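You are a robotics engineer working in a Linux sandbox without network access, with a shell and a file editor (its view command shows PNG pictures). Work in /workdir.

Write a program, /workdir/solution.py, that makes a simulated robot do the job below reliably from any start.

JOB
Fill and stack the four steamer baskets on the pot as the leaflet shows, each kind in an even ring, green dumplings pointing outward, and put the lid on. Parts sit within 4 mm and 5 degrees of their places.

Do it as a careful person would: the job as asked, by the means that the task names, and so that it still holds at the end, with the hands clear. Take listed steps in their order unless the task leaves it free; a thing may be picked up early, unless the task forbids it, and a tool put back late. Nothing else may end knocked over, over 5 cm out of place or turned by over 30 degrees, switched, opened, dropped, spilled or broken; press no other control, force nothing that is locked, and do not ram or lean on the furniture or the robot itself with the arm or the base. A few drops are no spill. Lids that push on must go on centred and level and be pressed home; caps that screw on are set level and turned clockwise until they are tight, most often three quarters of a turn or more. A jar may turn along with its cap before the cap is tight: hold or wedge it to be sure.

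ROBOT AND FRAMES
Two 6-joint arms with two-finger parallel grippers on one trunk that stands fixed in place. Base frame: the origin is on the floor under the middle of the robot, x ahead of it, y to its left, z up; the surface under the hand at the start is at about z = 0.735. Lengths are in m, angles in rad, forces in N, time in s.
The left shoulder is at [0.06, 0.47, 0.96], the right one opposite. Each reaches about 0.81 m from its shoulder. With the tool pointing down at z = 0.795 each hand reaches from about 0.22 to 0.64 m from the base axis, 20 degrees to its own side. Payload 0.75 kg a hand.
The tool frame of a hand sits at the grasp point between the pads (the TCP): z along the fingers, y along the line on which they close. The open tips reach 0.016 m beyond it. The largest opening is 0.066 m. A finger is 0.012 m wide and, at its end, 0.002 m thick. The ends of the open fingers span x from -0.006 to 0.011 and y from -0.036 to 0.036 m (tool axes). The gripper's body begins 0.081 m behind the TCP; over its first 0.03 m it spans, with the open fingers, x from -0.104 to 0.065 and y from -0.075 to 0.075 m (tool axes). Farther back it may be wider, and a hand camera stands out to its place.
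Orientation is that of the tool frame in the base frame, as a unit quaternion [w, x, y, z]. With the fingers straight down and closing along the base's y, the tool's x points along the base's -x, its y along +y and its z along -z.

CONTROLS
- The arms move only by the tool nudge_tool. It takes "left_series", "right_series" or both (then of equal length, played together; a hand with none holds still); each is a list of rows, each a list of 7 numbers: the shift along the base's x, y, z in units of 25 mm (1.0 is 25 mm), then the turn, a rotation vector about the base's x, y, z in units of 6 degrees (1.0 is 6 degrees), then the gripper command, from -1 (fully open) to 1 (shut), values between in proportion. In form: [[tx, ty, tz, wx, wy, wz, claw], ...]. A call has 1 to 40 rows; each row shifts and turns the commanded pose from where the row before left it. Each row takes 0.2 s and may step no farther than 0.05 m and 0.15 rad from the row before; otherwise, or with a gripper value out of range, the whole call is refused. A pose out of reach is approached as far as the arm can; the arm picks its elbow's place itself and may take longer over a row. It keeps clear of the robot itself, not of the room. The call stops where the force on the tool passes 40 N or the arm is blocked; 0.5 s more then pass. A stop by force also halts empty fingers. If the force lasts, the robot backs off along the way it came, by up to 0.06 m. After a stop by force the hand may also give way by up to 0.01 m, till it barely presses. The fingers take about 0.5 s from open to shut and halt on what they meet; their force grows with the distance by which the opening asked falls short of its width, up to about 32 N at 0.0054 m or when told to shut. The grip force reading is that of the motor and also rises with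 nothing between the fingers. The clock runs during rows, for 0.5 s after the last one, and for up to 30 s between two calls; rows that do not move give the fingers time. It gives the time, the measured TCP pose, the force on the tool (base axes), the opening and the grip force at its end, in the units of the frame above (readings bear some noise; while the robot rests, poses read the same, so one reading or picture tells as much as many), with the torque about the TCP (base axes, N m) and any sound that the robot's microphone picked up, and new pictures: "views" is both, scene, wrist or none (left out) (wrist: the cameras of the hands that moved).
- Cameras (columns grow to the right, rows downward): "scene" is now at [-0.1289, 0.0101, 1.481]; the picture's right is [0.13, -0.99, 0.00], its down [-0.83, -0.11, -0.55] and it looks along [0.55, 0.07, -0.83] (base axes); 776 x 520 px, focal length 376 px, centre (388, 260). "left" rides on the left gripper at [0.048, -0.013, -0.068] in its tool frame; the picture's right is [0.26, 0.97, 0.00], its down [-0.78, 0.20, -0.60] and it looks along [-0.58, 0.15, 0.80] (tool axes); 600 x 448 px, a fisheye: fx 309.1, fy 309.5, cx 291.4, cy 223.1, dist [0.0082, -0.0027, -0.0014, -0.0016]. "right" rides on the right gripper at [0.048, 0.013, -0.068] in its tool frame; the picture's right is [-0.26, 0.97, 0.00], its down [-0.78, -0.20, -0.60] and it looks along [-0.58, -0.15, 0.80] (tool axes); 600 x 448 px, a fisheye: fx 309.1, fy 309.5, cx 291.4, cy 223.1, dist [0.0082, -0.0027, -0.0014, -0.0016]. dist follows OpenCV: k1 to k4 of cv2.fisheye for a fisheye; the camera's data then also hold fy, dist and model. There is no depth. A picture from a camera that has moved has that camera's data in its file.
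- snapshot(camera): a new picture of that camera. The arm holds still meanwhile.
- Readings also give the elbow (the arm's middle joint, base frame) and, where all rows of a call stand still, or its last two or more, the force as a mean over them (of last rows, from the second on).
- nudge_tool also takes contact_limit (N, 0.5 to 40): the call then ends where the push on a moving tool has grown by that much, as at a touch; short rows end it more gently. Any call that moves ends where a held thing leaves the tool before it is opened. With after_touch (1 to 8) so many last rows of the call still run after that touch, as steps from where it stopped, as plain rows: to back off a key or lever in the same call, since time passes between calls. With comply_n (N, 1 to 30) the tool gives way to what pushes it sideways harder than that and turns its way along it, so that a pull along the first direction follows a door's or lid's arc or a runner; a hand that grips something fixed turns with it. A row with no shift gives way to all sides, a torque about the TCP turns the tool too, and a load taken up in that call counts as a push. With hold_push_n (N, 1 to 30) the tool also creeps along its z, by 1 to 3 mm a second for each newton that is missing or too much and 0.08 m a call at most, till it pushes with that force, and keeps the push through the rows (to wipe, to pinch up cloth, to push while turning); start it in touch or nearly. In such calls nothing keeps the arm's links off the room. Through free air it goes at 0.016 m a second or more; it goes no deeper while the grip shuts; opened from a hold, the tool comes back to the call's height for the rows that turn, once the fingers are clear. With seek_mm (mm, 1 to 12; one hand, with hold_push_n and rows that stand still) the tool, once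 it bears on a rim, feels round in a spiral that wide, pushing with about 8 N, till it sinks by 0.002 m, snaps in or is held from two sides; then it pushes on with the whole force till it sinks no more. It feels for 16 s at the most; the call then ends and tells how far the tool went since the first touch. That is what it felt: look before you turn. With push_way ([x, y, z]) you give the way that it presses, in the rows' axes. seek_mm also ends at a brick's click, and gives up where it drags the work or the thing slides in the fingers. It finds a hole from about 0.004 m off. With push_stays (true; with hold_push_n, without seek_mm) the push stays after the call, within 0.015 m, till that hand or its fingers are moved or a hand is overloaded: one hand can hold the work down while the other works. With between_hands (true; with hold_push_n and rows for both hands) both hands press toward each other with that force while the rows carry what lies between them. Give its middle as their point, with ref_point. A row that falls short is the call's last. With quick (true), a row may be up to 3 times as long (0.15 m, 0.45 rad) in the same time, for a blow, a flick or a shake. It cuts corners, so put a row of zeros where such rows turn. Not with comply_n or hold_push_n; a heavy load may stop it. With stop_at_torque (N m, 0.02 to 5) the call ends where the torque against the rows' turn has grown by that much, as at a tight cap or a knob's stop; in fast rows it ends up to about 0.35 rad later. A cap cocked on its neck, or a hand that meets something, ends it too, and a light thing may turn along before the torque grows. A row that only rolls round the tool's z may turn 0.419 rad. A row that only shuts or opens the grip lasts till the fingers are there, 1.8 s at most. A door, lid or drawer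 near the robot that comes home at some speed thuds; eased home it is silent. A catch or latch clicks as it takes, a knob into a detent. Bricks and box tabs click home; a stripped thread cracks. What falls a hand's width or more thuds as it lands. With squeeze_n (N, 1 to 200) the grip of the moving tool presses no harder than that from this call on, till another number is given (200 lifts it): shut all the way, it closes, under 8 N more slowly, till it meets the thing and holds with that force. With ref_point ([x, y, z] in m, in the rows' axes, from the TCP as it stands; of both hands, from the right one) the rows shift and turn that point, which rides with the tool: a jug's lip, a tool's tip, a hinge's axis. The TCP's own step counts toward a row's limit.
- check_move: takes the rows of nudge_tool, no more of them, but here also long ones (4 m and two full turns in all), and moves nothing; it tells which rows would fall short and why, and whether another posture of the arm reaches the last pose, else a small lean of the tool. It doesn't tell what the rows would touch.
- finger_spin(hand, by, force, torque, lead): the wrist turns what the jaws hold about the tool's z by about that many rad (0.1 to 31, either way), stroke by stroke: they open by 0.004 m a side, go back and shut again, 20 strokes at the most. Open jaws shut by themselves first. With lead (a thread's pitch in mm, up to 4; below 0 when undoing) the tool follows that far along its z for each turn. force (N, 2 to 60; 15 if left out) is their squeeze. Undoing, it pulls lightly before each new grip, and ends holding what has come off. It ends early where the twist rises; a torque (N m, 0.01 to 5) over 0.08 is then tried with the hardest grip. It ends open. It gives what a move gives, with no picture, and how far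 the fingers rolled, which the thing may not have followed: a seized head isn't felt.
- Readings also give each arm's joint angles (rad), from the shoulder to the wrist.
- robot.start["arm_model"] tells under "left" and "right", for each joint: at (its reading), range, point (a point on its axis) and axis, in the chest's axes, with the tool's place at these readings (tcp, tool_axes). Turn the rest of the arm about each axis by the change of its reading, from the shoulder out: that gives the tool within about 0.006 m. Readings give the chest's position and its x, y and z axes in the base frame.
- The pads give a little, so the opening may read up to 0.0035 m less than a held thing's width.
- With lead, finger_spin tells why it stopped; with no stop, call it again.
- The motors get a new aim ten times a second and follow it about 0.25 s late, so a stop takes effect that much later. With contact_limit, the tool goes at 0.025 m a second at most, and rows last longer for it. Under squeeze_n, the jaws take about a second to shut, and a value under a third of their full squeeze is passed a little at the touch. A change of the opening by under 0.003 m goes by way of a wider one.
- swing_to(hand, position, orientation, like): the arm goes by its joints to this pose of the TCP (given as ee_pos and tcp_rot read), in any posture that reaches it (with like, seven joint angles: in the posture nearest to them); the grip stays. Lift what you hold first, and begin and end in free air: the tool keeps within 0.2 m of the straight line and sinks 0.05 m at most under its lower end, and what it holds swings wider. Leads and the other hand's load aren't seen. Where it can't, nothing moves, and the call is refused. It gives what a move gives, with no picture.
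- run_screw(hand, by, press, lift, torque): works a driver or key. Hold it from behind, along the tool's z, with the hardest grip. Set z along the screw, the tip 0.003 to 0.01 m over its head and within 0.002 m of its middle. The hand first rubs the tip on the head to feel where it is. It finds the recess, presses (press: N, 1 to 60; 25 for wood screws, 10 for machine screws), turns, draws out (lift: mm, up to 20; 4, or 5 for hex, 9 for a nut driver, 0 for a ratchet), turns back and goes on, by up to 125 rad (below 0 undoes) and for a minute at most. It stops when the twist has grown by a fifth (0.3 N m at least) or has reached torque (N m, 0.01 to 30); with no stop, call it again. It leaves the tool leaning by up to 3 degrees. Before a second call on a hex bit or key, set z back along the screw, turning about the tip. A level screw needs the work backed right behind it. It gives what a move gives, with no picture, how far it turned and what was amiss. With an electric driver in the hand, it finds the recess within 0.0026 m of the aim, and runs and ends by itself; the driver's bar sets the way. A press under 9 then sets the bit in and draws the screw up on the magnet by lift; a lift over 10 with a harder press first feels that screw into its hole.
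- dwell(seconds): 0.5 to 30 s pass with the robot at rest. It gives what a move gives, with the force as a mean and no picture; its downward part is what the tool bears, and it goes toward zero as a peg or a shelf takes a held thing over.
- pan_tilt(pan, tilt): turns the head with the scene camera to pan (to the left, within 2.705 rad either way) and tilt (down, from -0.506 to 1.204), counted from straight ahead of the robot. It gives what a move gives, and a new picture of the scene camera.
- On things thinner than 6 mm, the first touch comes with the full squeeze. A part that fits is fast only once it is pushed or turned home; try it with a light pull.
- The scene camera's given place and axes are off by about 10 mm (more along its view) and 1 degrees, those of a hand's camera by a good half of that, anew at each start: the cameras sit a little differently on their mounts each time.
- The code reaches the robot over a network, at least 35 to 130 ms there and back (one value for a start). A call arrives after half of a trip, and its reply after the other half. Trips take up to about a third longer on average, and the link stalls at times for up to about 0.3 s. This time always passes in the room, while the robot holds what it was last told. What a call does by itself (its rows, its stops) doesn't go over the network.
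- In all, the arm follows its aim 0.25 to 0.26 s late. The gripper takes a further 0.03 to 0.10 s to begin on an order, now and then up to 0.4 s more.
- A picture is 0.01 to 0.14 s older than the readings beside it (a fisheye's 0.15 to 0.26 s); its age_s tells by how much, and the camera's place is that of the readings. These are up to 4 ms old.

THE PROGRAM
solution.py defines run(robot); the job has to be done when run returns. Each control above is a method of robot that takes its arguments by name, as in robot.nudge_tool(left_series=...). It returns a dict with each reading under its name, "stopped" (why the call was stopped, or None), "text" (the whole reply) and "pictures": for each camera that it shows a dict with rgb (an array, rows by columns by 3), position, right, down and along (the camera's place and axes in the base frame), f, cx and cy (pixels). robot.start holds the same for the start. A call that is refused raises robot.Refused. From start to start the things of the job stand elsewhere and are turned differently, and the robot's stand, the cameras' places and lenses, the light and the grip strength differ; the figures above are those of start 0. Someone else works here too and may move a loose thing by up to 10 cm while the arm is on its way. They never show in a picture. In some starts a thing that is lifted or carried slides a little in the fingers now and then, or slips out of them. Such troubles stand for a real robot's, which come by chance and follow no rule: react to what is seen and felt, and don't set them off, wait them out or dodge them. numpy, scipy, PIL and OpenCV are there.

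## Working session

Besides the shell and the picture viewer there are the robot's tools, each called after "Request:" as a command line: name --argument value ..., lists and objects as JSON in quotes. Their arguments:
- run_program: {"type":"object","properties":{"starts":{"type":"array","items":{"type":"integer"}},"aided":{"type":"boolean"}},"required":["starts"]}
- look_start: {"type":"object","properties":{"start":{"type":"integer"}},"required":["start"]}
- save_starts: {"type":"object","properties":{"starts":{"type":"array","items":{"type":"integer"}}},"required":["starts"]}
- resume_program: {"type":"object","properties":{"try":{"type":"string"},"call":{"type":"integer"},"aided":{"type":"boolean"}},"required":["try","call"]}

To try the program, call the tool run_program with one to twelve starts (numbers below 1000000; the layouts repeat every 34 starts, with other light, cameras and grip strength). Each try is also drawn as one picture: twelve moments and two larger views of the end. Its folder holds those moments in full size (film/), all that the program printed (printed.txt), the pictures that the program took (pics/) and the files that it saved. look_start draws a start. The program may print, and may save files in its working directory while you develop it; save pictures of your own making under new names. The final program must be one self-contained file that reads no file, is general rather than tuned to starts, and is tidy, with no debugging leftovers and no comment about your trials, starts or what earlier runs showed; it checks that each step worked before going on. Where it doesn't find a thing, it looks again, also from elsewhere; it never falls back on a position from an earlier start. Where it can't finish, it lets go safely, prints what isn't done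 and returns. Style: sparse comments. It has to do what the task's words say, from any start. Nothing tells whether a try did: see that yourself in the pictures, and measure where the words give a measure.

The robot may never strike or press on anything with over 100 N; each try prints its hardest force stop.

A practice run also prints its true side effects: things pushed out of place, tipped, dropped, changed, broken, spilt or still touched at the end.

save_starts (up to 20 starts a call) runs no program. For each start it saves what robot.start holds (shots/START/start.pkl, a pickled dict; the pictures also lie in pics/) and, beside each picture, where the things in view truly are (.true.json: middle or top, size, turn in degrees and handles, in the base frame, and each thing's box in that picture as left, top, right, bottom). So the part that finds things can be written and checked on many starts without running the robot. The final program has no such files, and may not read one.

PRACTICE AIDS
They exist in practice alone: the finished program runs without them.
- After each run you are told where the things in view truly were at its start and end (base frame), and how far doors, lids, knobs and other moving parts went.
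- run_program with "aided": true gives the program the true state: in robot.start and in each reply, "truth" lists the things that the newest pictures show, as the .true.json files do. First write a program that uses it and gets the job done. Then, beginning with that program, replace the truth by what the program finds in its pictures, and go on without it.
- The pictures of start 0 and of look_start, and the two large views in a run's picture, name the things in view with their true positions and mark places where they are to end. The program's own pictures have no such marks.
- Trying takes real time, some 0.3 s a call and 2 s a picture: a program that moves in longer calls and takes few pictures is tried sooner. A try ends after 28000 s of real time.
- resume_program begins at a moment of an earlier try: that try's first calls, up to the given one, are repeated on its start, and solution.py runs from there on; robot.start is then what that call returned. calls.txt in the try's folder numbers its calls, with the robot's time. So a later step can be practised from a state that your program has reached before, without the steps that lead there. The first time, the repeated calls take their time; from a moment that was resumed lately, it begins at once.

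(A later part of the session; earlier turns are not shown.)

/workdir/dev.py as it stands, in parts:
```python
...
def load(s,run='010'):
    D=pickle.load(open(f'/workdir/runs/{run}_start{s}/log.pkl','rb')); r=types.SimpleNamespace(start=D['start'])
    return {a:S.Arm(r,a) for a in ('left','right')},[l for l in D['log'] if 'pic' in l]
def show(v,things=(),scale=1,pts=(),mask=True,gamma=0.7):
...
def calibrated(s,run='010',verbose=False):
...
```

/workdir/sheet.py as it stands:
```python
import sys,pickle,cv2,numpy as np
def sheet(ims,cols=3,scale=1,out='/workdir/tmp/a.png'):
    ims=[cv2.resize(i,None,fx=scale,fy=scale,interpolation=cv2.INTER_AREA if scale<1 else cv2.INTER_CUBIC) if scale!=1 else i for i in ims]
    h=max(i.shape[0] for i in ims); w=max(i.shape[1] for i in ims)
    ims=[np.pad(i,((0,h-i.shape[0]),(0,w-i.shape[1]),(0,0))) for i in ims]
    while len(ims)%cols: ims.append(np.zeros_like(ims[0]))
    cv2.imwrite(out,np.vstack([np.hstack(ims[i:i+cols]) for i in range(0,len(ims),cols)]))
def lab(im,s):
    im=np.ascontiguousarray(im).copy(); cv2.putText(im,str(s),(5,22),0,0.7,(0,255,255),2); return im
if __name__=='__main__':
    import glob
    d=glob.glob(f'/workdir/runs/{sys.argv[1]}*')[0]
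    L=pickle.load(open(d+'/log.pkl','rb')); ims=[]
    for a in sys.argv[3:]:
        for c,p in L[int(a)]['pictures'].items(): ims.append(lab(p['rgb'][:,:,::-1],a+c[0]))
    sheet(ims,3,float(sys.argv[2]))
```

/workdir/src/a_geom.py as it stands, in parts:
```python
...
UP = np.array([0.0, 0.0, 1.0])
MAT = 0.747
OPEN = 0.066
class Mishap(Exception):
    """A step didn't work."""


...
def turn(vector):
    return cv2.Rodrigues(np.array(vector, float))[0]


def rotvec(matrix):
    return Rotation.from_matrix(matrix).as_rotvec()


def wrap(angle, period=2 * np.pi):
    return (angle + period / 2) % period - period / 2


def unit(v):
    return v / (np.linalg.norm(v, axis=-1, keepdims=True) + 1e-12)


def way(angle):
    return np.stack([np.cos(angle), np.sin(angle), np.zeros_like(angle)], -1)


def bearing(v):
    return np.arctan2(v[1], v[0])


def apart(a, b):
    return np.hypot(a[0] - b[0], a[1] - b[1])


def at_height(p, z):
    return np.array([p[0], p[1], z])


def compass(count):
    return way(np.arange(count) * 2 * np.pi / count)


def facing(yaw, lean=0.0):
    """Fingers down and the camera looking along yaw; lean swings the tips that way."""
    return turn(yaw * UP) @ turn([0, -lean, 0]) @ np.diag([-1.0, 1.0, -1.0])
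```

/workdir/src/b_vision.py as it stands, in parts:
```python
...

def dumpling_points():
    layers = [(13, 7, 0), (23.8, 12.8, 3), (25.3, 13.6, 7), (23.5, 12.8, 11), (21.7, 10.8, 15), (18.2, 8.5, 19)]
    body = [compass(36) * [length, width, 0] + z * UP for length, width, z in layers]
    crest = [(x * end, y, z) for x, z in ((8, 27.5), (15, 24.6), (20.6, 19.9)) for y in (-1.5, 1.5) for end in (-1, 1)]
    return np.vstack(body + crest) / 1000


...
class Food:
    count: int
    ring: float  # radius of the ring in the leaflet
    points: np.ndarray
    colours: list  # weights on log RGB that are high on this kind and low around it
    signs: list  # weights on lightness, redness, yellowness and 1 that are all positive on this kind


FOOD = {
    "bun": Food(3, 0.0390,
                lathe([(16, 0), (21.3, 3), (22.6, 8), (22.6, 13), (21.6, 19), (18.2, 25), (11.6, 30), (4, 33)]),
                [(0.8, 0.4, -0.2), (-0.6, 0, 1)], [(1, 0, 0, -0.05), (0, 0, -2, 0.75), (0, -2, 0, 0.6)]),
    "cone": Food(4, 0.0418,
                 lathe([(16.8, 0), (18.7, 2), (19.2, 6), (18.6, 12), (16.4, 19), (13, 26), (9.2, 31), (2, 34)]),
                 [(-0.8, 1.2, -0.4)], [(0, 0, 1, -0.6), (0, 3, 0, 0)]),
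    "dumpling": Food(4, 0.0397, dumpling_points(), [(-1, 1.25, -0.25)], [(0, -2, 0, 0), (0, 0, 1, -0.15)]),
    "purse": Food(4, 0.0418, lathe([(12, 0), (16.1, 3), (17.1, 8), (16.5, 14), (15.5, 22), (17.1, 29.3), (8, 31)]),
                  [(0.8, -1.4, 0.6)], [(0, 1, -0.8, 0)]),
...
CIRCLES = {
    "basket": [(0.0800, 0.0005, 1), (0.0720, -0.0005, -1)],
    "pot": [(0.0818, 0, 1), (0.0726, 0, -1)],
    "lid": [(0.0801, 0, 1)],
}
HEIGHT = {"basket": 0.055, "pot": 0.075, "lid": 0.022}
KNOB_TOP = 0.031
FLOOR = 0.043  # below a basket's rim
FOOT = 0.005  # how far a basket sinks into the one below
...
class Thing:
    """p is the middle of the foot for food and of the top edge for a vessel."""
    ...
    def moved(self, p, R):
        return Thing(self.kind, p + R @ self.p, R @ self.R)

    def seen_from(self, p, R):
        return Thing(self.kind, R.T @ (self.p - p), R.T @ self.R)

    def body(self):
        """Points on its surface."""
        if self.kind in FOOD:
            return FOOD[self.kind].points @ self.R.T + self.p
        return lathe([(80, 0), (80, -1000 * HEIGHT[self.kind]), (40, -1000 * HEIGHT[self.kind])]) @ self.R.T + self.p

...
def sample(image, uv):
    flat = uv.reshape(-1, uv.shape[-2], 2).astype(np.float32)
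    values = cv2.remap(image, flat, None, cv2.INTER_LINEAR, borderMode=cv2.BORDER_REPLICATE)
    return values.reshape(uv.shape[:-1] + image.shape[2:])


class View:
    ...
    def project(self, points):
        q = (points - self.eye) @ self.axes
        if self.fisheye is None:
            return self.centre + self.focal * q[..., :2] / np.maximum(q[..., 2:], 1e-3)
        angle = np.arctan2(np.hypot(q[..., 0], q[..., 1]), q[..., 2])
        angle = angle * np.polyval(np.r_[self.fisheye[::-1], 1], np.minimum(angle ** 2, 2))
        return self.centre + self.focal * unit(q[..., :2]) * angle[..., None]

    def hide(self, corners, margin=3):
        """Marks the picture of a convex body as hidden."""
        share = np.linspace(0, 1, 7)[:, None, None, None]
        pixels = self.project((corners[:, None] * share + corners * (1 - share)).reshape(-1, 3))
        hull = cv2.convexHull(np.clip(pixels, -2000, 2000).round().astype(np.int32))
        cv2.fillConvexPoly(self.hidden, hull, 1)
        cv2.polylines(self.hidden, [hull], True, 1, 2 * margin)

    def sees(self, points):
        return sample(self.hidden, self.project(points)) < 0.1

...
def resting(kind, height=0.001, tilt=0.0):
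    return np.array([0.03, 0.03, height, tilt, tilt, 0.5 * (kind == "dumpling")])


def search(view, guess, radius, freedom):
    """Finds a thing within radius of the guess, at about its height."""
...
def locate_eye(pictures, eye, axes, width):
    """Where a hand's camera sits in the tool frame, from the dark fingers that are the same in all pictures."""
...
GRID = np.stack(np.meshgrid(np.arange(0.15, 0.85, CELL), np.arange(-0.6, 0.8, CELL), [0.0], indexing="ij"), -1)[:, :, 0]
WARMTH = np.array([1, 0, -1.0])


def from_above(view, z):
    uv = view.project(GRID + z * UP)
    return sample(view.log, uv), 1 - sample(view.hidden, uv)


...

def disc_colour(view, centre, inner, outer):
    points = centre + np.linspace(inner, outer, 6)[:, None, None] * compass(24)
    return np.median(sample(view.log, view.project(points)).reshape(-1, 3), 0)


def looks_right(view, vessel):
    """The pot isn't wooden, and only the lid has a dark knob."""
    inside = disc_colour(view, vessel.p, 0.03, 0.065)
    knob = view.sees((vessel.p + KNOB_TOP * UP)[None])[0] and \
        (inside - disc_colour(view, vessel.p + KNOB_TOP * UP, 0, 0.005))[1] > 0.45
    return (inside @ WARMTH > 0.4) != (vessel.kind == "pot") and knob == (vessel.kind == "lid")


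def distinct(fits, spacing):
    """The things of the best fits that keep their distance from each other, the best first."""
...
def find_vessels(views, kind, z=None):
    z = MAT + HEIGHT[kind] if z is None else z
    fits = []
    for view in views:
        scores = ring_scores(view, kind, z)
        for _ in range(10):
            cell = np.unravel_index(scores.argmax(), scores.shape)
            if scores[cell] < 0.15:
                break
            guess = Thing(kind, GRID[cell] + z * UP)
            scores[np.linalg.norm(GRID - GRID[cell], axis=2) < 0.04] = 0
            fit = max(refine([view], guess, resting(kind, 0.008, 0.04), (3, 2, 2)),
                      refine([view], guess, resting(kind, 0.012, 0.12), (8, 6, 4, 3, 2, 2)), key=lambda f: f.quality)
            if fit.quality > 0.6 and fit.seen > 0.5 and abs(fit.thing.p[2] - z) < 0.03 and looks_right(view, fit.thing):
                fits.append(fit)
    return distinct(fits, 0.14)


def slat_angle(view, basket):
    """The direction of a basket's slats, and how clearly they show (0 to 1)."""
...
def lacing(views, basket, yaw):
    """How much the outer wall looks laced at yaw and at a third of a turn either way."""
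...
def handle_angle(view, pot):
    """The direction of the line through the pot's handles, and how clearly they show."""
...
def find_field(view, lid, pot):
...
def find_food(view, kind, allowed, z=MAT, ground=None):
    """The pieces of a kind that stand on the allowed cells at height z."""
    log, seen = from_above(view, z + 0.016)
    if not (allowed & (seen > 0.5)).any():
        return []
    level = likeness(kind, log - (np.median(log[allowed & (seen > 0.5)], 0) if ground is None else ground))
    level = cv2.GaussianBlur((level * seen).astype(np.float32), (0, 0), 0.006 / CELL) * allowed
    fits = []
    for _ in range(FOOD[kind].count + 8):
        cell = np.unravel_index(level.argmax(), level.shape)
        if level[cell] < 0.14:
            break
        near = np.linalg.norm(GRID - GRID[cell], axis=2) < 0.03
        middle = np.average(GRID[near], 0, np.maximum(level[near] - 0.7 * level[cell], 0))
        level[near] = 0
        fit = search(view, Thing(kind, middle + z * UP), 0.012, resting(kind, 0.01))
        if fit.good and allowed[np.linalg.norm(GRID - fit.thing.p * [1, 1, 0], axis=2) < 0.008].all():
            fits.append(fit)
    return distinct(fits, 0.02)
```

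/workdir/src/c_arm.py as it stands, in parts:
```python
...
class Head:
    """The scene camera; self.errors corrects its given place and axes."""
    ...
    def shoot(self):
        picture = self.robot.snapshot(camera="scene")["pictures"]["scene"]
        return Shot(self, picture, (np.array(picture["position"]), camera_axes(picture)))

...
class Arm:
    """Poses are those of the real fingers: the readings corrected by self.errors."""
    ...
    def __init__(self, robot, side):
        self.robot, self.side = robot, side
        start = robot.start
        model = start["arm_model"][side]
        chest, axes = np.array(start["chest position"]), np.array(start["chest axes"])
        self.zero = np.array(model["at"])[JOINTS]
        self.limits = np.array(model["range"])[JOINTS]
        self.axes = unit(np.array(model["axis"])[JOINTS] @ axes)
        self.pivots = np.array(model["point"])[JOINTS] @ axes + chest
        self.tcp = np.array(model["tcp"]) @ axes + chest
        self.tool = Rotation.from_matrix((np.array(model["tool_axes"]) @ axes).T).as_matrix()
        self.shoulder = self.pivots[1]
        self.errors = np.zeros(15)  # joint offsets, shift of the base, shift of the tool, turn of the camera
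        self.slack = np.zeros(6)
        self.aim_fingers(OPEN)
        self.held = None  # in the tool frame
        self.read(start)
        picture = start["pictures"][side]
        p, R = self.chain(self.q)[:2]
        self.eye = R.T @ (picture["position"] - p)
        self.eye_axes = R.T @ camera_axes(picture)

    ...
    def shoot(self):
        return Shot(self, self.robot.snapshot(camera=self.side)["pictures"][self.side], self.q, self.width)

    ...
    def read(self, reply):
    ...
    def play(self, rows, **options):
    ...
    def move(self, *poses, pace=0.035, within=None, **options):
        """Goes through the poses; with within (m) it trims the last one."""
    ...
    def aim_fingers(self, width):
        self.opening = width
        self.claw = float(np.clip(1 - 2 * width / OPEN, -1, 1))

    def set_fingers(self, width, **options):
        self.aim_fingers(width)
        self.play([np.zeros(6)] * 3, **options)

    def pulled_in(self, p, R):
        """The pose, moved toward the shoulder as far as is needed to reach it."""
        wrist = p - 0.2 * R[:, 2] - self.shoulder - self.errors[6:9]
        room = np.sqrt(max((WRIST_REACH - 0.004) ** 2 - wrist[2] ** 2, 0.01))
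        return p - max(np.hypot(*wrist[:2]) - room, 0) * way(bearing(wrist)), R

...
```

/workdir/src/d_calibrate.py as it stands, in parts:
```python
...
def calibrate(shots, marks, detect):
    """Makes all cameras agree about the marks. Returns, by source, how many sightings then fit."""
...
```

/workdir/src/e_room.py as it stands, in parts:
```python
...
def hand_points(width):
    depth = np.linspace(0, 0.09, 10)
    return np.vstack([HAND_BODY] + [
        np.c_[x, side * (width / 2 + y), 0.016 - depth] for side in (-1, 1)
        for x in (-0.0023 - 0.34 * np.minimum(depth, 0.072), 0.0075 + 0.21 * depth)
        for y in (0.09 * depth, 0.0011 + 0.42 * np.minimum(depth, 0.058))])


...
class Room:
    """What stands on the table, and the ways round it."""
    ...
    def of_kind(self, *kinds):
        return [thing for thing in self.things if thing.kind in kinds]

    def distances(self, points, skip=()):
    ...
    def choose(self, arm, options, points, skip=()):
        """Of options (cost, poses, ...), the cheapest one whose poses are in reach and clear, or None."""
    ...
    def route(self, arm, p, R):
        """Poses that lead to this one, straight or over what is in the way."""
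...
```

```bash
cd /workdir; python3 - <<'E'
s=open('src/b_vision.py').read()
s=s.replace('''def disc_colour(view, centre, inner, outer):
    points = centre + np.linspace(inner, outer, 6)[:, None, None] * compass(24)
    return np.median(sample(view.log, view.project(points)).reshape(-1, 3), 0)
''','''def disc_colour(view, centre, inner, outer, percentile=50):
    points = centre + np.linspace(inner, outer, 6)[:, None, None] * compass(24)
    seen = view.sees(points)
    return np.percentile(sample(view.log, view.project(points))[seen], percentile, 0) if seen.any() else np.full(3, np.nan)
''')
a=s.index('    knob = view.sees('); b=s.index('    return (inside @ WARMTH')
s=s[:a]+"    knob = (inside - disc_colour(view, vessel.p + KNOB_TOP * UP, 0, 0.007, 75))[1] > 0.35\n"+s[b:]
s=s.replace('''    count: int
    ring: float  # radius of the ring in the leaflet
''','''    count: int
    ring: float  # radius of the ring in the leaflet
    width: float
''').replace('Food(3, 0.0390,','Food(3, 0.0390, 0.045,').replace('"cone": Food(4, 0.0418,','"cone": Food(4, 0.0418, 0.0385,').replace('Food(4, 0.0397,','Food(4, 0.0397, 0.027,').replace('"purse": Food(4, 0.0418, ','"purse": Food(4, 0.0418, 0.034,\n                  ')
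s=s.replace('''WARMTH = np.array([1, 0, -1.0])
''','''WARMTH = np.array([1, 0, -1.0])
RIM_OVER_MAT = np.array([0.45, 0.19, -0.22])


def cells_near(p, radius):
    return np.hypot(GRID[..., 0] - p[0], GRID[..., 1] - p[1]) < radius
''')
s=s.replace("scores[np.linalg.norm(GRID - GRID[cell], axis=2) < 0.04] = 0","scores[cells_near(GRID[cell], 0.04)] = 0").replace("near = np.linalg.norm(GRID - GRID[cell], axis=2) < 0.03","near = cells_near(GRID[cell], 0.03)").replace("allowed[np.linalg.norm(GRID - fit.thing.p * [1, 1, 0], axis=2) < 0.008].all()","allowed[cells_near(fit.thing.p, 0.008)].all()")
open('src/b_vision.py','w').write(s)
E
cat > src/f_job.py <<'E'
# ---------------------------------------------------------------- the job

PARK = {"left": np.array([0.33, 0.56, 1.1]), "right": np.array([0.33, -0.48, 1.1])}
HEAD_POSES = [(0.12, 0.92), (0.3, 0.85), (-0.1, 0.98)]
GRIP = np.array([0.002, 0, 0.010])  # the point between the pads that holds, in the tool frame
WALL_OPENING = 0.028
YAWS = np.arange(24) * np.pi / 12


def gripping(point, R):
    return point - R @ GRIP, R


def raised(pose, height):
    return pose[0] + height * UP, pose[1]


def level(yaw):
    return turn(yaw * UP)


class Job:
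    def __init__(self, robot):
        self.robot = robot
        self.left, self.right, self.head = Arm(robot, "left"), Arm(robot, "right"), Head(robot)
        self.room = Room()
        self.pot = self.lid = None
        self.baskets = []  # not yet on the pot
        self.stack = []  # the pot and what is on it
        self.filling = []  # the pieces in the top basket

    # ------------------------------------------------------------ moving

    def go(self, arm, p, R, **options):
        arm.move(*self.room.route(arm, p, R), **options)

    def park(self, arm):
        if np.linalg.norm(arm.p - PARK[arm.side]) > 0.02:
            self.go(arm, PARK[arm.side], facing(0))

    def descend(self, arm, above, pose, within=0.001):
        """Goes down from above to the pose, and makes sure that nothing held the hand up."""
        arm.move(*self.room.route(arm, *above), pose, pace=0.02, within=within)
        if np.linalg.norm(arm.p - pose[0]) > 0.005:
            raise Mishap(f"something is in the {arm.side} hand's way")

    def take(self, arm, thing, narrowest, widest, squeeze):
        arm.set_fingers(0, squeeze_n=squeeze)
        if not narrowest < arm.width < widest:
            arm.set_fingers(min(arm.width + 0.01, OPEN) if arm.width > widest else widest)
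            raise Mishap(f"the {arm.side} hand missed the {thing.kind}")
        arm.held = thing.seen_from(arm.p, arm.R)
        arm.load, arm.grip = thing, arm.width
        self.room.things.remove(thing)

    def let_go(self, arm, opening):
        thing, placed = arm.load, arm.held.moved(arm.p, arm.R)
        thing.p, thing.R = placed.p, placed.R
        arm.held = None
        arm.set_fingers(min(opening, OPEN))
        self.room.things.append(thing)

    def recover(self):
        """Forgets what has left the fingers and draws the hands up."""
        for arm in (self.left, self.right):
            arm.play([np.zeros(6)])
            if arm.held and arm.width < 0.5 * arm.grip:
                arm.load.p = at_height(arm.held.moved(arm.p, arm.R).p, MAT + HEIGHT.get(arm.load.kind, 0))
                arm.load.R, arm.held = np.eye(3), None
                self.room.things.append(arm.load)
            if np.linalg.norm(arm.p - PARK[arm.side]) > 0.02:
                arm.move(arm.pulled_in(arm.p + 0.06 * UP, arm.R), pace=0.02)
        if self.right.held:
            self.put_down(self.right)
        self.park(self.right)

    def persist(self, step, *arguments, tries=5):
        for attempt in range(tries):
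            try:
                if attempt:
                    self.recover()
                return step(*arguments)
            except (Mishap, self.robot.Refused) as mishap:
                print(f"{step.__name__}: {mishap}")
                last = mishap
        raise GiveUp(str(last))

    # ------------------------------------------------------------ looking

    def survey(self):
        """Finds the things and calibrates the arms and cameras on them."""
        for arm in (self.left, self.right):
            arm.move((PARK[arm.side], facing(0)))
        for pan, tilt in HEAD_POSES:
            self.robot.pan_tilt(pan=pan, tilt=tilt)
            overview = self.head.shoot()
            view = self.head.view(overview)
            pots = [pot for pot in find_vessels([view], "pot") if handle_angle(view, pot)[1] > 0.4]
            lids = find_vessels([view], "lid")
            if pots and lids and len(find_vessels([view], "basket")) >= 3:
                break
        else:
            raise Mishap("the pot, the lid and the baskets aren't all in sight")
        cells = find_field(view, lids[0], pots[0]).cells & (GRID[..., 1] < pots[0].p[1])

        def landmarks(view):
            return find_vessels([view], "basket")[:4] + find_vessels([view], "lid")[:1] + \
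                [piece for kind in ("cone", "dumpling", "purse") for piece in find_food(view, kind, cells)]

        marks, shots = landmarks(view), [overview]
        for arm, kinds, heights in ((self.left, ["basket"], (0.95, 1.04)), (self.right, FOOD, (0.89, 0.96))):
            middle = np.mean([mark.p for mark in marks if mark.kind in kinds], 0)
            heading = arm.heading(middle)
            middle = arm.shoulder + min(apart(middle, arm.shoulder), 0.43) * way(heading)
            poses = [(at_height(middle - 0.075 * way(heading + roll), heights[k % 2]), facing(heading + roll))
                     for k, roll in enumerate((2.3, 1.15, 0, -1.15, -2.3))]
            towards = arm.heading(lids[0].p)
            poses.append(arm.pulled_in(at_height(lids[0].p - 0.04 * way(towards), 0.9), facing(towards)))
            own = []
            for pose in poses:
                arm.move(pose)
                own.append(arm.shoot())
            arm.eye, arm.eye_axes, quality = locate_eye([shot.picture for shot in own], arm.eye, arm.eye_axes, arm.width)
            arm.move((PARK[arm.side], facing(0)))
            if quality < 0.6:
                raise Mishap(f"the {arm.side} camera doesn't show the fingers")
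            shots += own
        if min(calibrate(shots, marks, landmarks).values()) < 8:
            raise Mishap("the cameras don't agree")
        for arm in (self.left, self.right):
            arm.play([np.zeros(6)])
        view = self.head.view(overview)
        self.left_views = [view] + [self.left.view(shot) for shot in shots if shot.source is self.left]
        self.baskets = find_vessels(self.left_views, "basket")[:4]
        if len(self.baskets) < 4:
            raise Mishap("not all baskets are in sight")
        self.pot, self.lid = (refine([view], thing, resting(thing.kind)).thing for thing in
                              (min(find_vessels([view], old.kind) or [old], key=lambda new: apart(new.p, old.p))
                               for old in (pots[0], lids[0])))
        self.pot.R = level(handle_angle(view, self.pot)[0])
        for basket in self.baskets:
            fitted = refine(self.left_views, basket, resting("basket", 0.01, 0.1)).thing
            yaw = max((slat_angle(view, fitted) for view in self.left_views), key=lambda found: found[1])[0]
            yaw = max((yaw, yaw + np.pi), key=lambda yaw: lacing(self.left_views, fitted, yaw))
            basket.p, basket.R = fitted.p, fitted.R @ level(yaw - fitted.yaw)
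        self.stack = [self.pot]
        self.room.field = find_field(view, self.lid, self.pot)
        self.room.things = [self.pot, self.lid] + self.baskets
        self.note_food([view])

    def note_food(self, views):
        """Replaces what is known of the loose food by what the views show."""
        cells = self.room.field.cells
        vessels = self.room.of_kind(*CIRCLES)
        for vessel in vessels:
            cells = cells & ~cells_near(vessel.p, 0.085)
            for view in views:
                view.hide(vessel.body()[::3])
        found = []
        for view in views:
            ground = disc_colour(view, np.array([self.room.field.front + 0.15, self.room.field.right + 0.2, MAT]), 0, 0.13)
            found += [piece for kind in FOOD for piece in find_food(view, kind, cells, MAT, ground)
                      if all(apart(piece.p, other.p) > 0.03 for other in found)]
        for piece in found:
            piece.p = refine([views[0]], Thing(piece.kind, at_height(piece.p, MAT), piece.R), resting(piece.kind)).thing.p
        self.room.things = vessels + self.filling + found
        return found

    def loose_pieces(self, kind):
        self.park(self.right)
        pieces = [piece for piece in self.note_food([self.head.view()]) if piece.kind == kind]
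        field = self.room.field
        for arm, x, y in ((self.right, 0.1, field.right + 0.15), (self.right, 0.1, field.right + 0.35),
                          (self.left, 0.08, self.pot.p[1] - 0.15), (self.left, 0.08, self.pot.p[1] + 0.2)):
            if pieces:
                break
            self.go(arm, *arm.pulled_in(np.array([field.front + x, y, 0.97]), facing(0)))
            view = arm.view()
            self.park(arm)
            pieces = [piece for piece in self.note_food([view, self.head.view()]) if piece.kind == kind]
        if not pieces:
            raise Mishap(f"no {kind} is in sight")
        return pieces

    def spot(self, view, thing):
        """Corrects a thing's place by the view, even if it was moved; False if it doesn't show."""
        tight = resting(thing.kind, 0.0007) if thing.kind in FOOD else resting(thing.kind, 0.003, 0.03)
        fit = refine([view], thing, tight)
        if fit.quality < 0.8:
            fit = max(fit, search(view, thing, 0.025, tight), key=lambda fit: fit.quality * fit.good)
        if fit.quality < 0.8:
            loose = refine([view], fit.thing, resting(thing.kind, 0.008, 0.12))
            fit = loose if loose.quality > fit.quality + 0.1 else fit
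        if not fit.good or (thing.kind in CIRCLES and not looks_right(view, fit.thing)):
            found = find_food(view, thing.kind, cells_near(thing.p, 0.14), thing.p[2]) if thing.kind in FOOD else \
                find_vessels([view], thing.kind, thing.p[2]) + find_vessels([view], thing.kind)
            others = [other for other in self.room.of_kind(thing.kind) if other is not thing]
            found = [new for new in found if all(np.linalg.norm(new.p - other.p) > 0.025 for other in others)]
            if not found:
                return False
            fit = refine([view], min(found, key=lambda new: apart(new.p, thing.p)), tight)
        thing.p = fit.thing.p
        thing.R = fit.thing.R @ level(wrap(thing.yaw - fit.thing.yaw, np.pi) * 0 if thing.kind == "dumpling"
                                      else thing.yaw - fit.thing.yaw)
        return True

    def look_down_on(self, vessel, height=0.09):
        """A view of the vessel from above by the left hand, by which its place is corrected."""
        arm = self.left
        for extra in (0, 0, 0.07, 0):
            options = []
            for yaw in YAWS:
                p = vessel.p - 0.02 * way(yaw) + (height + extra) * UP
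                pose = arm.pulled_in(p, facing(yaw))
                short = p - pose[0]
                options.append((30 * np.linalg.norm(short) - 25 * short @ way(yaw), [pose]))
            plan = self.room.choose(arm, options, hand_points(OPEN))
            if plan is None:
                continue
            arm.aim_fingers(OPEN)
            self.go(arm, *plan[1][0])
            view, before = arm.view(), vessel.p
            if not self.spot(view, vessel):
                self.park(arm)
                self.spot(self.head.view(), vessel)
            elif np.linalg.norm(vessel.p - before) < 0.025:
                if vessel.kind == "basket":
                    yaw, clearness = slat_angle(view, vessel)
                    if clearness > 0.7 and not self.filling:
                        vessel.R = vessel.R @ level(wrap(yaw - vessel.yaw, np.pi))
                return view
        raise Mishap(f"the {vessel.kind} isn't in sight")

    def check_hold(self, arm, view):
        """Corrects where the held thing sits in the fingers."""
        kind = arm.held.kind
        spread = (0.004, 0.001, 0.003, 0.02, 0.06, 0.1 * (kind == "dumpling")) if kind in FOOD else \
            (0.004, 0.004, 0.004, 0.06, 0.06, 0)
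        freedom = np.kron(np.eye(2), arm.R) @ np.diag(spread)
        guess = arm.held.moved(arm.p, arm.R)
        fit = max((refine([view], guess, freedom * slack, reaches) for slack, reaches in
                   ((1, (10, 6, 4, 2, 2)), (3, (30, 20, 12, 8, 4, 2, 2)))), key=lambda fit: round(fit.quality, 1))
        if fit.quality > 0.5:
            arm.held = fit.thing.seen_from(arm.p, arm.R)

    # ------------------------------------------------------------ food

    def grasp_plan(self, arm, piece):
        """How to take a piece: cost, poses above it and at it, and the opening."""
        inside = piece in self.filling
        leans = np.arange(0, 1, 0.05) if arm is self.right else [0]
        yaws = YAWS if piece.kind != "dumpling" else piece.yaw + (YAWS if arm is self.right else np.array([0, np.pi]))
        for margin in (0.008,) if inside else (0.02, 0.01):
            options = []
            for yaw in yaws:
                askew = abs(np.sin(yaw - piece.yaw)) * (piece.kind == "dumpling")
                for lean in leans:
                    if askew < 0.9 and (lean == 0 or np.cos(yaw - arm.heading(piece.p)) > 0.4):
                        pose = gripping(piece.p + (0.01 + 0.004 * np.sin(lean)) * UP, facing(yaw, lean))
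                        above = pose[0] + 0.056 * UP - 0.02 * np.sin(lean) * way(yaw), pose[1]
                        options.append((3 * lean + 2 * askew, [above, pose]))
            opening = min(FOOD[piece.kind].width + margin, OPEN)
            plan = self.room.choose(arm, options, hand_points(opening), [piece])
            if plan:
                askew = abs(plan[1][1][1][:, 1] @ piece.R[:, 0]) * (piece.kind == "dumpling")
                return plan[0], plan[1], opening + 0.015 * askew
        return None

    def pick(self, arm, piece):
        for _ in range(3):
            plan = self.grasp_plan(arm, piece)
            if plan is None:
                break
            arm.aim_fingers(plan[2])
            self.go(arm, *plan[1][0])
            before = piece.p
            if not self.spot(arm.view(), piece):
                raise Mishap(f"the {piece.kind} isn't where it was")
            plan = self.grasp_plan(arm, piece)
            if plan and np.linalg.norm(piece.p - before) < 0.015:
                above, pose = plan[1]
                self.descend(arm, above, pose)
                yaw = bearing(pose[1][:, 1]) - np.pi / 2
                piece.R = piece.R @ level(yaw - piece.yaw - wrap(yaw - piece.yaw, np.pi) * (piece.kind == "dumpling"))
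                width = FOOD[piece.kind].width
                self.take(arm, piece, width - 0.009, 0.048 if piece.kind == "dumpling" else width + 0.004, 20)
                arm.held.p[1] = 0
                if piece in self.filling:
                    self.filling.remove(piece)
                return arm.move(above, pace=0.025)
        raise Mishap(f"the {arm.side} hand can't get at the {piece.kind}")

    def release_plan(self, arm, places, height):
        """Of places (cost, point, yaw) for the held piece, the poses above the best one and at it."""
        held = arm.held
        options = []
        for cost, point, yaw in places:
            R = level(yaw) @ held.R.T
            pose = point + 0.0007 * UP - R @ held.p, R
            options.append((cost, [raised(pose, height), pose]))
        plan = self.room.choose(arm, options, hand_points(arm.width + 0.009))
        if plan is None:
            raise Mishap(f"there is no room to put the {held.kind} down")
        return plan[1]

    def put_down(self, arm):
        """Stands the held piece on a free spot of the mat that both arms reach."""
        cells = GRID[::4, ::4].reshape(-1, 3) + MAT * UP
        reach = np.max([np.hypot(*(cells - each.shoulder)[:, :2].T) for each in (self.left, self.right)], 0)
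        cells, reach = (part[(reach < 0.572) & (cells[:, 0] > self.room.field.front + 0.04)] for part in (cells, reach))
        free = np.min([np.hypot(*(cells - thing.p)[:, :2].T) - (0.16 if thing.kind in CIRCLES else 0.03)
                       for thing in self.room.things], 0)
        costs = 60 * np.maximum(0.06 - free, 0) + 10 * reach + 30 * np.maximum(self.room.field.front + 0.06 - cells[:, 0], 0)
        places = [(costs[k], cells[k], yaw) for k in np.argsort(costs)[:12:3] for yaw in YAWS]
        above, pose = self.release_plan(arm, places, 0.05)
        self.go(arm, *above)
        arm.move(pose, pace=0.02, within=0.0015)
        self.let_go(arm, arm.width + 0.016)
        arm.load.p, arm.load.R = at_height(arm.load.p, MAT), level(arm.load.yaw)
        arm.move(above)

    def fetch(self, kind):
        """Takes a piece into the left hand, by way of the right one if it lies too far."""
        pieces = self.loose_pieces(kind)
        piece = next((piece for piece in pieces if self.grasp_plan(self.left, piece)), None)
        if piece is None:
            pieces.sort(key=lambda piece: apart(piece.p, self.right.shoulder))
            piece = next((piece for piece in pieces if self.grasp_plan(self.right, piece)), pieces[0])
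            self.pick(self.right, piece)
            self.put_down(self.right)
            self.park(self.right)
        self.pick(self.left, piece)

    def slots(self, kind):
        """The places of the ring in the top basket; the first lies square to the pot's handles."""
        food = FOOD[kind]
        angles = self.pot.yaw + np.pi / 2 + np.arange(food.count) * 2 * np.pi / food.count
        return [Thing(kind, self.stack[-1].p - FLOOR * UP + food.ring * way(angle), level(angle)) for angle in angles]

    def inspect(self, kind):
        """Looks into the top basket; returns the numbers of the empty slots and the pieces that sit wrongly."""
        basket = self.stack[-1]
        view = self.look_down_on(basket)
        slots = self.slots(kind)
        fits = [search(view, slot, 0.012, resting(kind, 0.0007)) for slot in slots]
        found = distinct([fit for fit in fits if fit.quality > 0.65 and fit.seen > 0.5], 0.02)
        ground = disc_colour(view, basket.p, 0.074, 0.078) - RIM_OVER_MAT
        found += [piece for piece in find_food(view, kind, cells_near(basket.p, 0.07), basket.p[2] - FLOOR, ground)
                  if all(apart(piece.p, other.p) > 0.022 for other in found)]
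        self.room.things = [thing for thing in self.room.things if thing not in self.filling] + found
        self.filling = found

        def fills(piece, slot):
            askew = abs(wrap(piece.yaw - slot.yaw, np.pi)) * (kind == "dumpling")
            return apart(piece.p, slot.p) < 0.0024 and askew < 0.055

        return [k for k, slot in enumerate(slots) if not any(fills(piece, slot) for piece in found)], \
            [piece for piece in found if not any(fills(piece, slot) for slot in slots)]

    def place(self, kind, number):
        arm, basket = self.left, self.stack[-1]

        def plan():
            slot = self.slots(kind)[number]
            turns = (0, np.pi) if kind == "dumpling" else np.r_[np.linspace(-0.45, 0.45, 7), np.pi]
            places = [(min(abs(off), 0.5), slot.p, slot.yaw + np.pi + off) for off in turns]
            return self.release_plan(arm, places, FLOOR + 0.016)

        self.go(arm, *plan()[0])
        view = arm.view()
        self.check_hold(arm, view)
        view.hide(arm.held.moved(arm.p, arm.R).body()[::5])
        fit = refine([view], basket, resting("basket", 0.002, 0.01))
        if fit.quality > 0.55:
            basket.p = fit.thing.p
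        above, pose = plan()
        arm.move(*self.room.route(arm, *above), within=0.002)
        self.descend(arm, above, pose, 0.0008)
        self.let_go(arm, arm.width + 0.009)
        self.filling.append(arm.load)
        arm.move(above, pace=0.02)

    def fill(self, kind):
        empty, wrong = range(FOOD[kind].count), []

        def next_piece():
            nonlocal empty, wrong
            if not self.left.held:
                if self.unsure:
                    empty, wrong = self.inspect(kind)
                self.unsure = True
                if not empty:
                    return
                if wrong:
                    self.pick(self.left, wrong[0])
                else:
                    self.fetch(kind)
            slots, here = self.slots(kind), self.left.held.moved(self.left.p, self.left.R).p
            self.place(kind, min(empty, key=lambda k: apart(slots[k].p, here)))
            empty, wrong = self.inspect(kind)
            self.unsure = False

        self.unsure = False
        for _ in range(FOOD[kind].count + 8):
            if not empty:
                return
            self.persist(next_piece)
        raise GiveUp(f"the {kind}s don't sit in their places")

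    # ------------------------------------------------------------ vessels

    def seat(self, vessel, host):
        """Where a basket or the lid sits on the host, or on the mat if the host is a point."""
        if isinstance(host, Thing):
            return host.p + (HEIGHT[vessel.kind] - FOOT) * UP
        return at_height(host, MAT + HEIGHT[vessel.kind])

    def vessel_plan(self, vessel, seat, yaws):
        """A grasp that also allows putting the vessel on the seat: the poses above it and at it."""
        if vessel.kind == "lid":
            grasps = [gripping((KNOB_TOP - 0.014) * UP, facing(yaw)) for yaw in YAWS]
        else:
            grasps = [gripping(0.076 * way(angle) - 0.02 * UP, facing(angle + sense * np.pi / 2))
                      for angle in YAWS for sense in (-1, 1)]
        options = []
        for p, R in grasps:
            pose = vessel.p + vessel.R @ p, vessel.R @ R
            above = pose[0] + 0.05 * vessel.R[:, 2], pose[1]
            for yaw in yaws:
                end = seat + level(yaw) @ p, level(yaw) @ R
                reach = max(apart(each[0], self.left.shoulder) for each in (pose, end))
                options.append((3 * reach, [above, pose, raised(end, 0.03), end]))
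        opening = 0.046 if vessel.kind == "lid" else WALL_OPENING
        skip = [thing for thing in self.room.things if apart(thing.p, vessel.p) < 0.03]
        plan = self.room.choose(self.left, options, hand_points(opening), skip)
        return plan and (plan[1][0], plan[1][1], opening)

    def pick_vessel(self, vessel, seat, yaws):
        arm = self.left
        self.look_down_on(vessel)
        for _ in range(3):
            plan = self.vessel_plan(vessel, seat, yaws)
            if plan is None:
                break
            arm.aim_fingers(plan[2])
            self.go(arm, *plan[0])
            before = Thing(vessel.kind, vessel.p, vessel.R)
            fit = refine([arm.view()], vessel, resting(vessel.kind, 0.002, 0.01), (12, 8, 5, 3, 2))
            if fit.quality < 0.6 or apart(fit.thing.p, vessel.p) > 0.008:
                self.look_down_on(vessel)
                continue
            vessel.p = fit.thing.p
            above, pose = ((p + vessel.p - before.p, R) for p, R in plan[:2])
            self.descend(arm, above, pose)
            self.take(arm, vessel, *((0.018, 0.034) if vessel.kind == "lid" else (0.003, 0.012)), 200)
            return arm.move(raised(pose, 0.03), pace=0.012)
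        raise Mishap(f"the left hand can't get at the {vessel.kind}")

    def put_vessel(self, host, yaws):
        arm = self.left
        vessel = arm.load

        def plan():
            options = []
            for yaw in yaws:
                R = level(yaw) @ arm.held.R.T
                pose = self.seat(vessel, host) - R @ arm.held.p, R
                options.append((apart(pose[0], arm.shoulder), [raised(pose, 0.022), pose]))
            best = self.room.choose(arm, options, hand_points(arm.width + 0.016))
            if best is None:
                raise Mishap(f"there is no way to put the {vessel.kind} down")
            return best[1]

        self.go(arm, *plan()[0])
        self.check_hold(arm, arm.view())
        above, pose = plan()
        arm.move(*self.room.route(arm, *above), raised(pose, FOOT + 0.003), pace=0.015, within=0.0007)
        arm.move(raised(pose, -0.001), pace=0.004)
        self.let_go(arm, arm.width + 0.016)
        arm.move(arm.pulled_in(pose[0] + 0.045 * UP, pose[1]), pace=0.02)

    def move_vessel(self, vessel, host, yaw=None):
        """Puts a basket or the lid on the host, and makes sure that it sits level and centred."""
        yaws = YAWS[::3] if yaw is None else [yaw]
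        if not self.left.held:
            if isinstance(host, Thing) and apart(vessel.p, host.p) > 0.1:
                self.look_down_on(host)
            self.pick_vessel(vessel, self.seat(vessel, host), yaws)
        self.put_vessel(host, yaws)
        self.look_down_on(vessel)
        miss = vessel.p - self.seat(vessel, host)
        if isinstance(host, Thing) and (np.hypot(*miss[:2]) > 0.003 or miss[2] > 0.002 or vessel.tilt > 0.025):
            raise Mishap(f"the {vessel.kind} doesn't sit in the {host.kind}")
        if yaw is not None and abs(wrap(vessel.yaw - yaw)) > 0.06:
            raise Mishap(f"the {vessel.kind} sits askew")

    def drag_pot(self, goal):
        """Draws the pot, which is too heavy to lift, over the mat to where the left arm can work above it."""
        arm, pot = self.left, self.pot
        if not arm.held:
            self.look_down_on(pot)
            if apart(pot.p, goal) < 0.012:
                return True
            options = []
            for angle in YAWS:
                for sense in (-1, 1):
                    for lean in (0, 0.06, 0.12, 0.18):
                        R = turn(lean * way(angle + np.pi / 2)) @ facing(angle + sense * np.pi / 2)
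                        pose = gripping(pot.p + 0.076 * way(angle) - 0.014 * UP, R)
                        if abs(np.sin(angle - pot.yaw)) > 0.55:
                            cost = 5 * lean - way(angle) @ unit(goal - pot.p)
                            options.append((cost, [(pose[0] - 0.04 * R[:, 2], R), pose, (pose[0] + goal - pot.p, R)]))
            plan = self.room.choose(arm, options, hand_points(WALL_OPENING), [pot])
            if plan is None:
                raise Mishap("the left hand can't get at the pot")
            arm.aim_fingers(WALL_OPENING)
            self.go(arm, *plan[1][0])
            self.descend(arm, *plan[1][:2], 0.002)
            self.take(arm, pot, 0.001, 0.014, 200)
        start = arm.held.moved(arm.p, arm.R)
        outline = np.vstack([0.076 * compass(24) - 0.06 * UP, 0.082 * compass(24) - 0.012 * UP] +
                            [np.array([(0.098, 0.022, -0.022), (0.098, -0.022, -0.022)]) * [end, 1, 1] for end in (-1, 1)])
        outline = outline @ start.R.T

        def cost(via):
            path = np.vstack([np.linspace(start.p, via, 12)[2:], np.linspace(via, goal, 12)])
            gaps = self.room.distances((path[:, None] + outline).reshape(-1, 3)).reshape(len(path), -1).min(1)
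            return apart(start.p, via) + apart(via, goal) + 20 * np.maximum(0.015 - gaps, 0).mean()

        ticks = np.linspace(-0.5, 0.5, 11) * apart(start.p, goal)
        via = min(((start.p + goal) / 2 + (x, y, 0) for x in ticks for y in ticks), key=cost)
        p, R = arm.p, arm.R
        arm.move(*((at_height(p + point - start.p, p[2]), R) for point in (via, goal)), pace=0.012)
        self.let_go(arm, WALL_OPENING)
        pot.p, pot.R = at_height(pot.p, MAT + HEIGHT["pot"]), level(pot.yaw)
        arm.move((arm.p - 0.05 * R[:, 2], R), pace=0.02)
        return False

    def free_spot(self, cells, keep):
        """Of the cells, the one that is most worth keep's score among those clear of the other vessels."""
        return min(cells, key=keep)

    def make_room(self):
        """Clears a spot near the left arm and the mat between the arms, and brings the pot to that spot."""
        first = min(self.baskets, key=lambda basket: apart(basket.p, self.lid.p))
        spot = at_height(first.p, self.pot.p[2])
        hosts = [basket for basket in self.baskets if basket is not first and basket.tilt < 0.04]
        for vessel, order in ((first, self.pot.p), (self.lid, self.left.shoulder)):
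            hosts.sort(key=lambda host: apart(host.p, order))
            host = next((host for host in hosts if self.vessel_plan(vessel, self.seat(vessel, host), YAWS[::3])), None)
            if host is None:
                raise GiveUp(f"there is no place to set the {vessel.kind} aside")
            self.persist(self.move_vessel, vessel, host)
            hosts.remove(host)

        def cost(p):
            ends = [p + end * 0.02 * self.pot.R[:, 0] for end in (-1, 1)]
            gap = min(apart(end, basket.p) for end in ends for basket in self.baskets) - 0.162
            return apart(p, spot) + 5 * max(0.022 - gap, 0) + 5 * max(apart(p, self.left.shoulder) - 0.435, 0)

        ticks = np.arange(-0.06, 0.061, 0.005)
        goal = min((spot + (x, y, 0) for x in ticks for y in ticks), key=cost)
        for _ in range(4):
            if self.persist(self.drag_pot, goal):
                break
        if apart(self.pot.p, self.left.shoulder) > 0.46:
            raise GiveUp("the pot doesn't come within reach")
        yaw, clearness = handle_angle(self.look_down_on(self.pot, 0.13), self.pot)
        if clearness < 0.3:
            self.park(self.left)
            yaw = handle_angle(self.head.view(), self.pot)[0]
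        self.pot.R = level(wrap(yaw + np.pi / 2, np.pi) - np.pi / 2)

    def add_basket(self):
        def covered(basket):
            return any(apart(other.p, basket.p) < 0.1 and other.p[2] > basket.p[2] + 0.008
                       for other in self.baskets + [self.lid])

        if all(covered(basket) for basket in self.baskets):
            ticks = np.arange(-0.1, 0.26, 0.01)
            spots = [self.pot.p + (x, y + 0.1, 0) for x in ticks for y in ticks]

            def cost(p):
                gap = min(apart(p, thing.p) - 0.16 - 0.03 * (thing is self.pot) for thing in self.baskets + [self.pot])
                behind = 0.45 - abs(self.left.heading(p) - self.left.heading(self.pot.p))
                return apart(p, self.left.shoulder) + 20 * max(0.02 - gap, 0) + 2 * max(behind, 0) + \
                    20 * max(self.room.field.front + 0.09 - p[0], 0) + 20 * max(p[1] - self.pot.p[1] - 0.17, 0)

            self.persist(self.move_vessel, self.lid, min(spots, key=cost))
        basket = min((basket for basket in self.baskets if not covered(basket)),
                     key=lambda basket: self.left.heading(basket.p))
        self.persist(self.move_vessel, basket, self.stack[-1], self.pot.yaw)
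        self.baskets.remove(basket)
        self.cover(basket)

    def cover(self, vessel):
        self.room.things = [thing for thing in self.room.things if thing not in self.filling]
        self.filling = []
        self.stack.append(vessel)

    def put_lid_on(self):
        self.persist(self.move_vessel, self.lid, self.stack[-1])
        self.cover(self.lid)

    def steps(self):
        yield "finding the things", lambda: self.persist(self.survey, tries=3)
        yield "bringing the pot within reach", self.make_room
        for kind in FOOD:
            yield f"the basket for the {kind}s", self.add_basket
            yield f"the {kind}s", lambda kind=kind: self.fill(kind)
        yield "the lid", self.put_lid_on

    def finish(self):
        for arm in (self.right, self.left):
            self.park(arm)


def run(robot):
    job = Job(robot)
    steps = list(job.steps())
    for done, (_, step) in enumerate(steps):
        try:
            step()
        except (GiveUp, Mishap, robot.Refused) as reason:
            print(f"Stopped ({reason}). Not done: " + ", ".join(name for name, _ in steps[done:]))
            break
    else:
        print("All four baskets are filled and stacked, and the lid is on.")
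    job.finish()
E
python3 - <<'E'
s=open('/workdir/src/a_geom.py').read()
s=s.replace('''    """A step didn't work."""
''','''    """A step didn't work and may be tried again."""


class GiveUp(Exception):
    pass
''')
open('/workdir/src/a_geom.py','w').write(s)
s=open('/workdir/src/c_arm.py').read()
s=s.replace("        self.held = None  # in the tool frame\n","        self.load = None  # the thing last taken\n        self.held = None  # its pose in the tool frame while it is held\n        self.grip = 0.0  # its width\n")
open('/workdir/src/c_arm.py','w').write(s)
E
cat > src/t_debug.py <<'E'


# ======== debugging tail
import os, pickle, time, traceback, functools
_LOG = []; _T = dict(t=0, calls=0, pics=0, depth=0, truth=None)
def _say(s): open('trace.txt', 'a').write('%6.0f c%d %s%s\n' % (_T['t'], _T['calls'], '  ' * _T['depth'], s))
def _f(x): return ' '.join('%.1f' % v for v in np.ravel(x))
def _d(a):
    if isinstance(a, Thing): return '%s(%s y%.1f t%.1f)' % (a.kind, _f(a.p * 1000), np.degrees(a.yaw), np.degrees(a.tilt))
    if isinstance(a, Arm): return a.side[0]
    if isinstance(a, View): return 'v%s' % getattr(a, 'no', '?')
    if isinstance(a, (list, tuple)) and len(a) < 6: return '[' + ','.join(map(_d, a)) + ']'
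    if isinstance(a, np.ndarray): return _f(a * 1000) if a.size == 3 else '..'
    if isinstance(a, float): return '%.3f' % a
    return str(a)[:30] if not isinstance(a, (list, tuple)) else '[%d]' % len(a)
class _Robot:
    def __init__(s, r): s.r = r; s.start = r.start; s.Refused = r.Refused
    def __getattr__(s, n):
        if n.startswith('__') or n == 'r': raise AttributeError(n)
        def call(**k):
            o = getattr(s.r, n)(**k); _T['calls'] += 1; _T['t'] = o.get('t', _T['t'])
            if o.get('truth'): _T['truth'] = o['truth']; pickle.dump((_T['calls'], o['truth']), open('truth.pkl', 'ab'))
            if o.get('stopped') or 'sound' in str(o.get('text', '')).lower() or o.get('sound'): _say('!! %s | %s' % (o.get('stopped'), o.get('sound') or ''))
            for p in (o.get('pictures') or {}).values(): p['no'] = _T['calls']
            return o
        return call
    def __getstate__(s): return {'x': 1}
_vi = View.__init__
def _view_init(s, picture, pose=None): _vi(s, picture, pose); s.no = picture.get('no'); s.picture = picture
View.__init__ = _view_init
def _keep(v, things, tag):
    os.makedirs('dbg', exist_ok=True)
    pickle.dump(dict(pic=dict(v.picture, rgb=cv2.imencode('.png', v.rgb)[1]), pose=(v.eye, v.axes), hidden=cv2.imencode('.png', v.hidden.astype(np.uint8))[1], things=[(t.kind, t.p, t.R) for t in things]), open('dbg/%04d_%s.pkl' % (v.no, tag), 'wb'))
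_refine = refine
def refine(views, guess, *a, **k):
    f = _refine(views, guess, *a, **k); _T['fit'] = f; _T['view'] = views[0]
    import sys
    who = sys._getframe(1).f_code.co_name
    if who in ('spot', 'pick_vessel', 'place', '<genexpr>') and len(views) == 1:
        _say('fit v%s %s q%.2f s%.2f d[%s] t%.1f' % (views[0].no, guess.kind, f.quality, f.seen, _f((f.thing.p - guess.p) * 1000), np.degrees(f.thing.tilt))); _keep(views[0], [guess, f.thing], who.strip('<>'))
    return f
def _wrap(cls, name):
    fn = getattr(cls, name)
    @functools.wraps(fn)
    def w(self, *a, **k):
        _say('%s %s' % (name, ' '.join(_d(x) for x in a))); _T['depth'] += 1
        try: r = fn(self, *a, **k)
        except Exception as e: _say('EXC %r' % e); raise
        finally: _T['depth'] -= 1
        if name == 'look_down_on': _say('  -> ' + _d(a[0])); _T['last'] = r
        if name == 'check_hold': h = a[0].held; _say('  -> %s rot[%s]' % (_f(h.p * 1000), _f(np.degrees(rotvec(h.R @ _T['held'].R.T)))) + ' was ' + _f(_T['held'].p * 1000))
        if name == 'take': _T['held'] = a[0].held; _say('  -> width %.1f' % (a[0].width * 1000))
        if name == 'inspect':
            sl = self.slots(a[0]); _keep(_T['last'], self.filling + [self.stack[-1]], 'inspect')
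            _say('  -> %s ' % (r[0],) + ' | '.join('%s %.1f' % (_f((p.p - s.p) * 1000), np.degrees(wrap(p.yaw - s.yaw, np.pi))) for p in self.filling for s in [min(sl, key=lambda s: apart(s.p, p.p))]))
        if name == 'note_food': _keep(a[0][0], r, 'food'); _say('  -> ' + ' '.join('%s%d' % (k, sum(p.kind == k for p in r)) for k in FOOD))
        return r
    setattr(cls, name, w)
for _n in 'survey note_food look_down_on check_hold take let_go pick put_down inspect place pick_vessel put_vessel move_vessel drag_pot recover'.split():
    if hasattr(Job, _n): _wrap(Job, _n)
_move = Arm.move
def _mv(self, *poses, **k):
    c = _T['calls']
    try: return _move(self, *poses, **k)
    finally: _say('mv %s n%d to %s err[%s] rot%.1f F[%s] w%.1f q4,5,6[%s] calls%d' % (self.side[0], len(poses), _f(poses[-1][0] * 1000), _f((self.p - poses[-1][0]) * 1000), np.degrees(np.linalg.norm(rotvec(self.R @ poses[-1][1].T))), ' '.join('%.0f' % x for x in self.force), self.width * 1000, _f(self.q[3:]), _T['calls'] - c))
Arm.move = _mv
def _state(job):
    import io
    class P(pickle.Pickler):
        def persistent_id(s, o): return o.__name__ if isinstance(o, type) and o.__name__ in ('Job', 'Arm', 'Head', 'Room', 'Thing', 'Field', '_Robot') else 'view' if isinstance(o, View) else None
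    b = io.BytesIO(); P(b).dump(job); return b.getvalue()
def run(robot):
    robot = _Robot(robot); cfg = CONFIG; first = 0
    if cfg.get('resume'):
        class U(pickle.Unpickler):
            def persistent_load(s, n): return None if n == 'view' else globals()[n]
        import io
        first, _T['calls'], blob = cfg['resume']; job = U(io.BytesIO(blob)).load()
        job.robot = job.left.robot = job.right.robot = job.head.robot = robot
    else: job = Job(robot)
    steps = list(job.steps())
    try:
        for done, (name, step) in enumerate(steps):
            if done < first: continue
            if done >= cfg.get('until', 99): break
            _say('==== %d %s' % (done, name)); pickle.dump((done, _T['calls'], _state(job)), open('state%d.pkl' % done, 'wb'))
            step()
        else: print('DONE', round(_T['t']))
        pickle.dump((done, _T['calls'], _state(job)), open('state%d.pkl' % done, 'wb')) if done == cfg.get('until') else job.finish()
    except Exception as e:
        _say(traceback.format_exc()); print('FAILED at', name, repr(e))
E
cat > build.py <<'E'
import sys,glob,pickle
src=''.join(open(f).read() for f in sorted(glob.glob('/workdir/src/[a-s]_*.py')))
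if sys.argv[1:]!=['final']:
    cfg={}
    for a in sys.argv[1:]:
        k,v=a.split('=')
        if k=='resume':
            r,n=v.split(':'); d=glob.glob(f'/workdir/runs/{r}')[0]; cfg[k]=pickle.load(open(f'{d}/state{n}.pkl','rb')); print('try',d.split('/')[-1],'call',cfg[k][1])
        else: cfg[k]=eval(v)
    src+='\nCONFIG = %r\n'%cfg+open('/workdir/src/t_debug.py').read()
open('/workdir/solution.py','w').write(src); compile(src,'s','exec')
E
cat > dv.py <<'E'
from dev import *
def kept(f):
    D=pickle.load(open(f,'rb')); pic=dict(D['pic'],rgb=cv2.imdecode(D['pic']['rgb'],1)); v=View(pic,D['pose']); v.hidden=cv2.imdecode(D['hidden'],0).astype(np.float32)
    return v,[Thing(*t) for t in D['things']]
if __name__=='__main__':
    d=glob.glob(f'/workdir/runs/{sys.argv[1]}')[0]; sc=float(sys.argv[2]); ims=[]
    for n in sys.argv[3:]:
        for f in sorted(glob.glob(f'{d}/dbg/{int(n):04d}_*.pkl' if n.isdigit() else f'{d}/dbg/*_{n}.pkl')):
            v,T=kept(f); ims.append(lab(show(v,T[1:] if len(T)==2 and T[0].kind==T[1].kind else T,sc,mask=False),f.split('/')[-1][:-4]))
    sheet(ims,min(len(ims),int(1900/ims[0].shape[1])))
E
python3 build.py until=4; python3 - <<'E'
import sys; sys.path.insert(0,'/workdir')
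from dev import *
for s in (0,20,27):
    A,H,shots,marks,P=calibrated(s)
    for x in shots[1:6:2]:
        v=x.source.view(x); b=min([m for m in marks if m.kind=='basket'],key=lambda m:apart(m.p,v.eye))
        c=np.mean([m.p for m in marks if m.kind=='basket'],0); print(disc_colour(v,b.p,.074,.078)-disc_colour(v,at_height(c,MAT),0,.02))
E
python3 -m pyflakes solution.py 2>&1 | head
```

```text
[ 0.4343  0.2378 -0.0878]
[ 0.2744  0.0545 -0.3406]
[0.6415 0.4533 0.1075]
[nan nan nan]
[ 0.2656  0.0108 -0.4576]
[nan nan nan]
[0.8125 0.6029 0.1887]
[ 0.605   0.3746 -0.012 ]
[0.9533 0.7443 0.3287]
python3.13: No module named pyflakes
```

```bash
cd /workdir; sed -i 's/RIM_OVER_MAT = .*/RIM_OVER_MAT = np.array([0.5, 0.29, -0.1])/' src/b_vision.py; python3 build.py until=4
```

```text
(no output)
```

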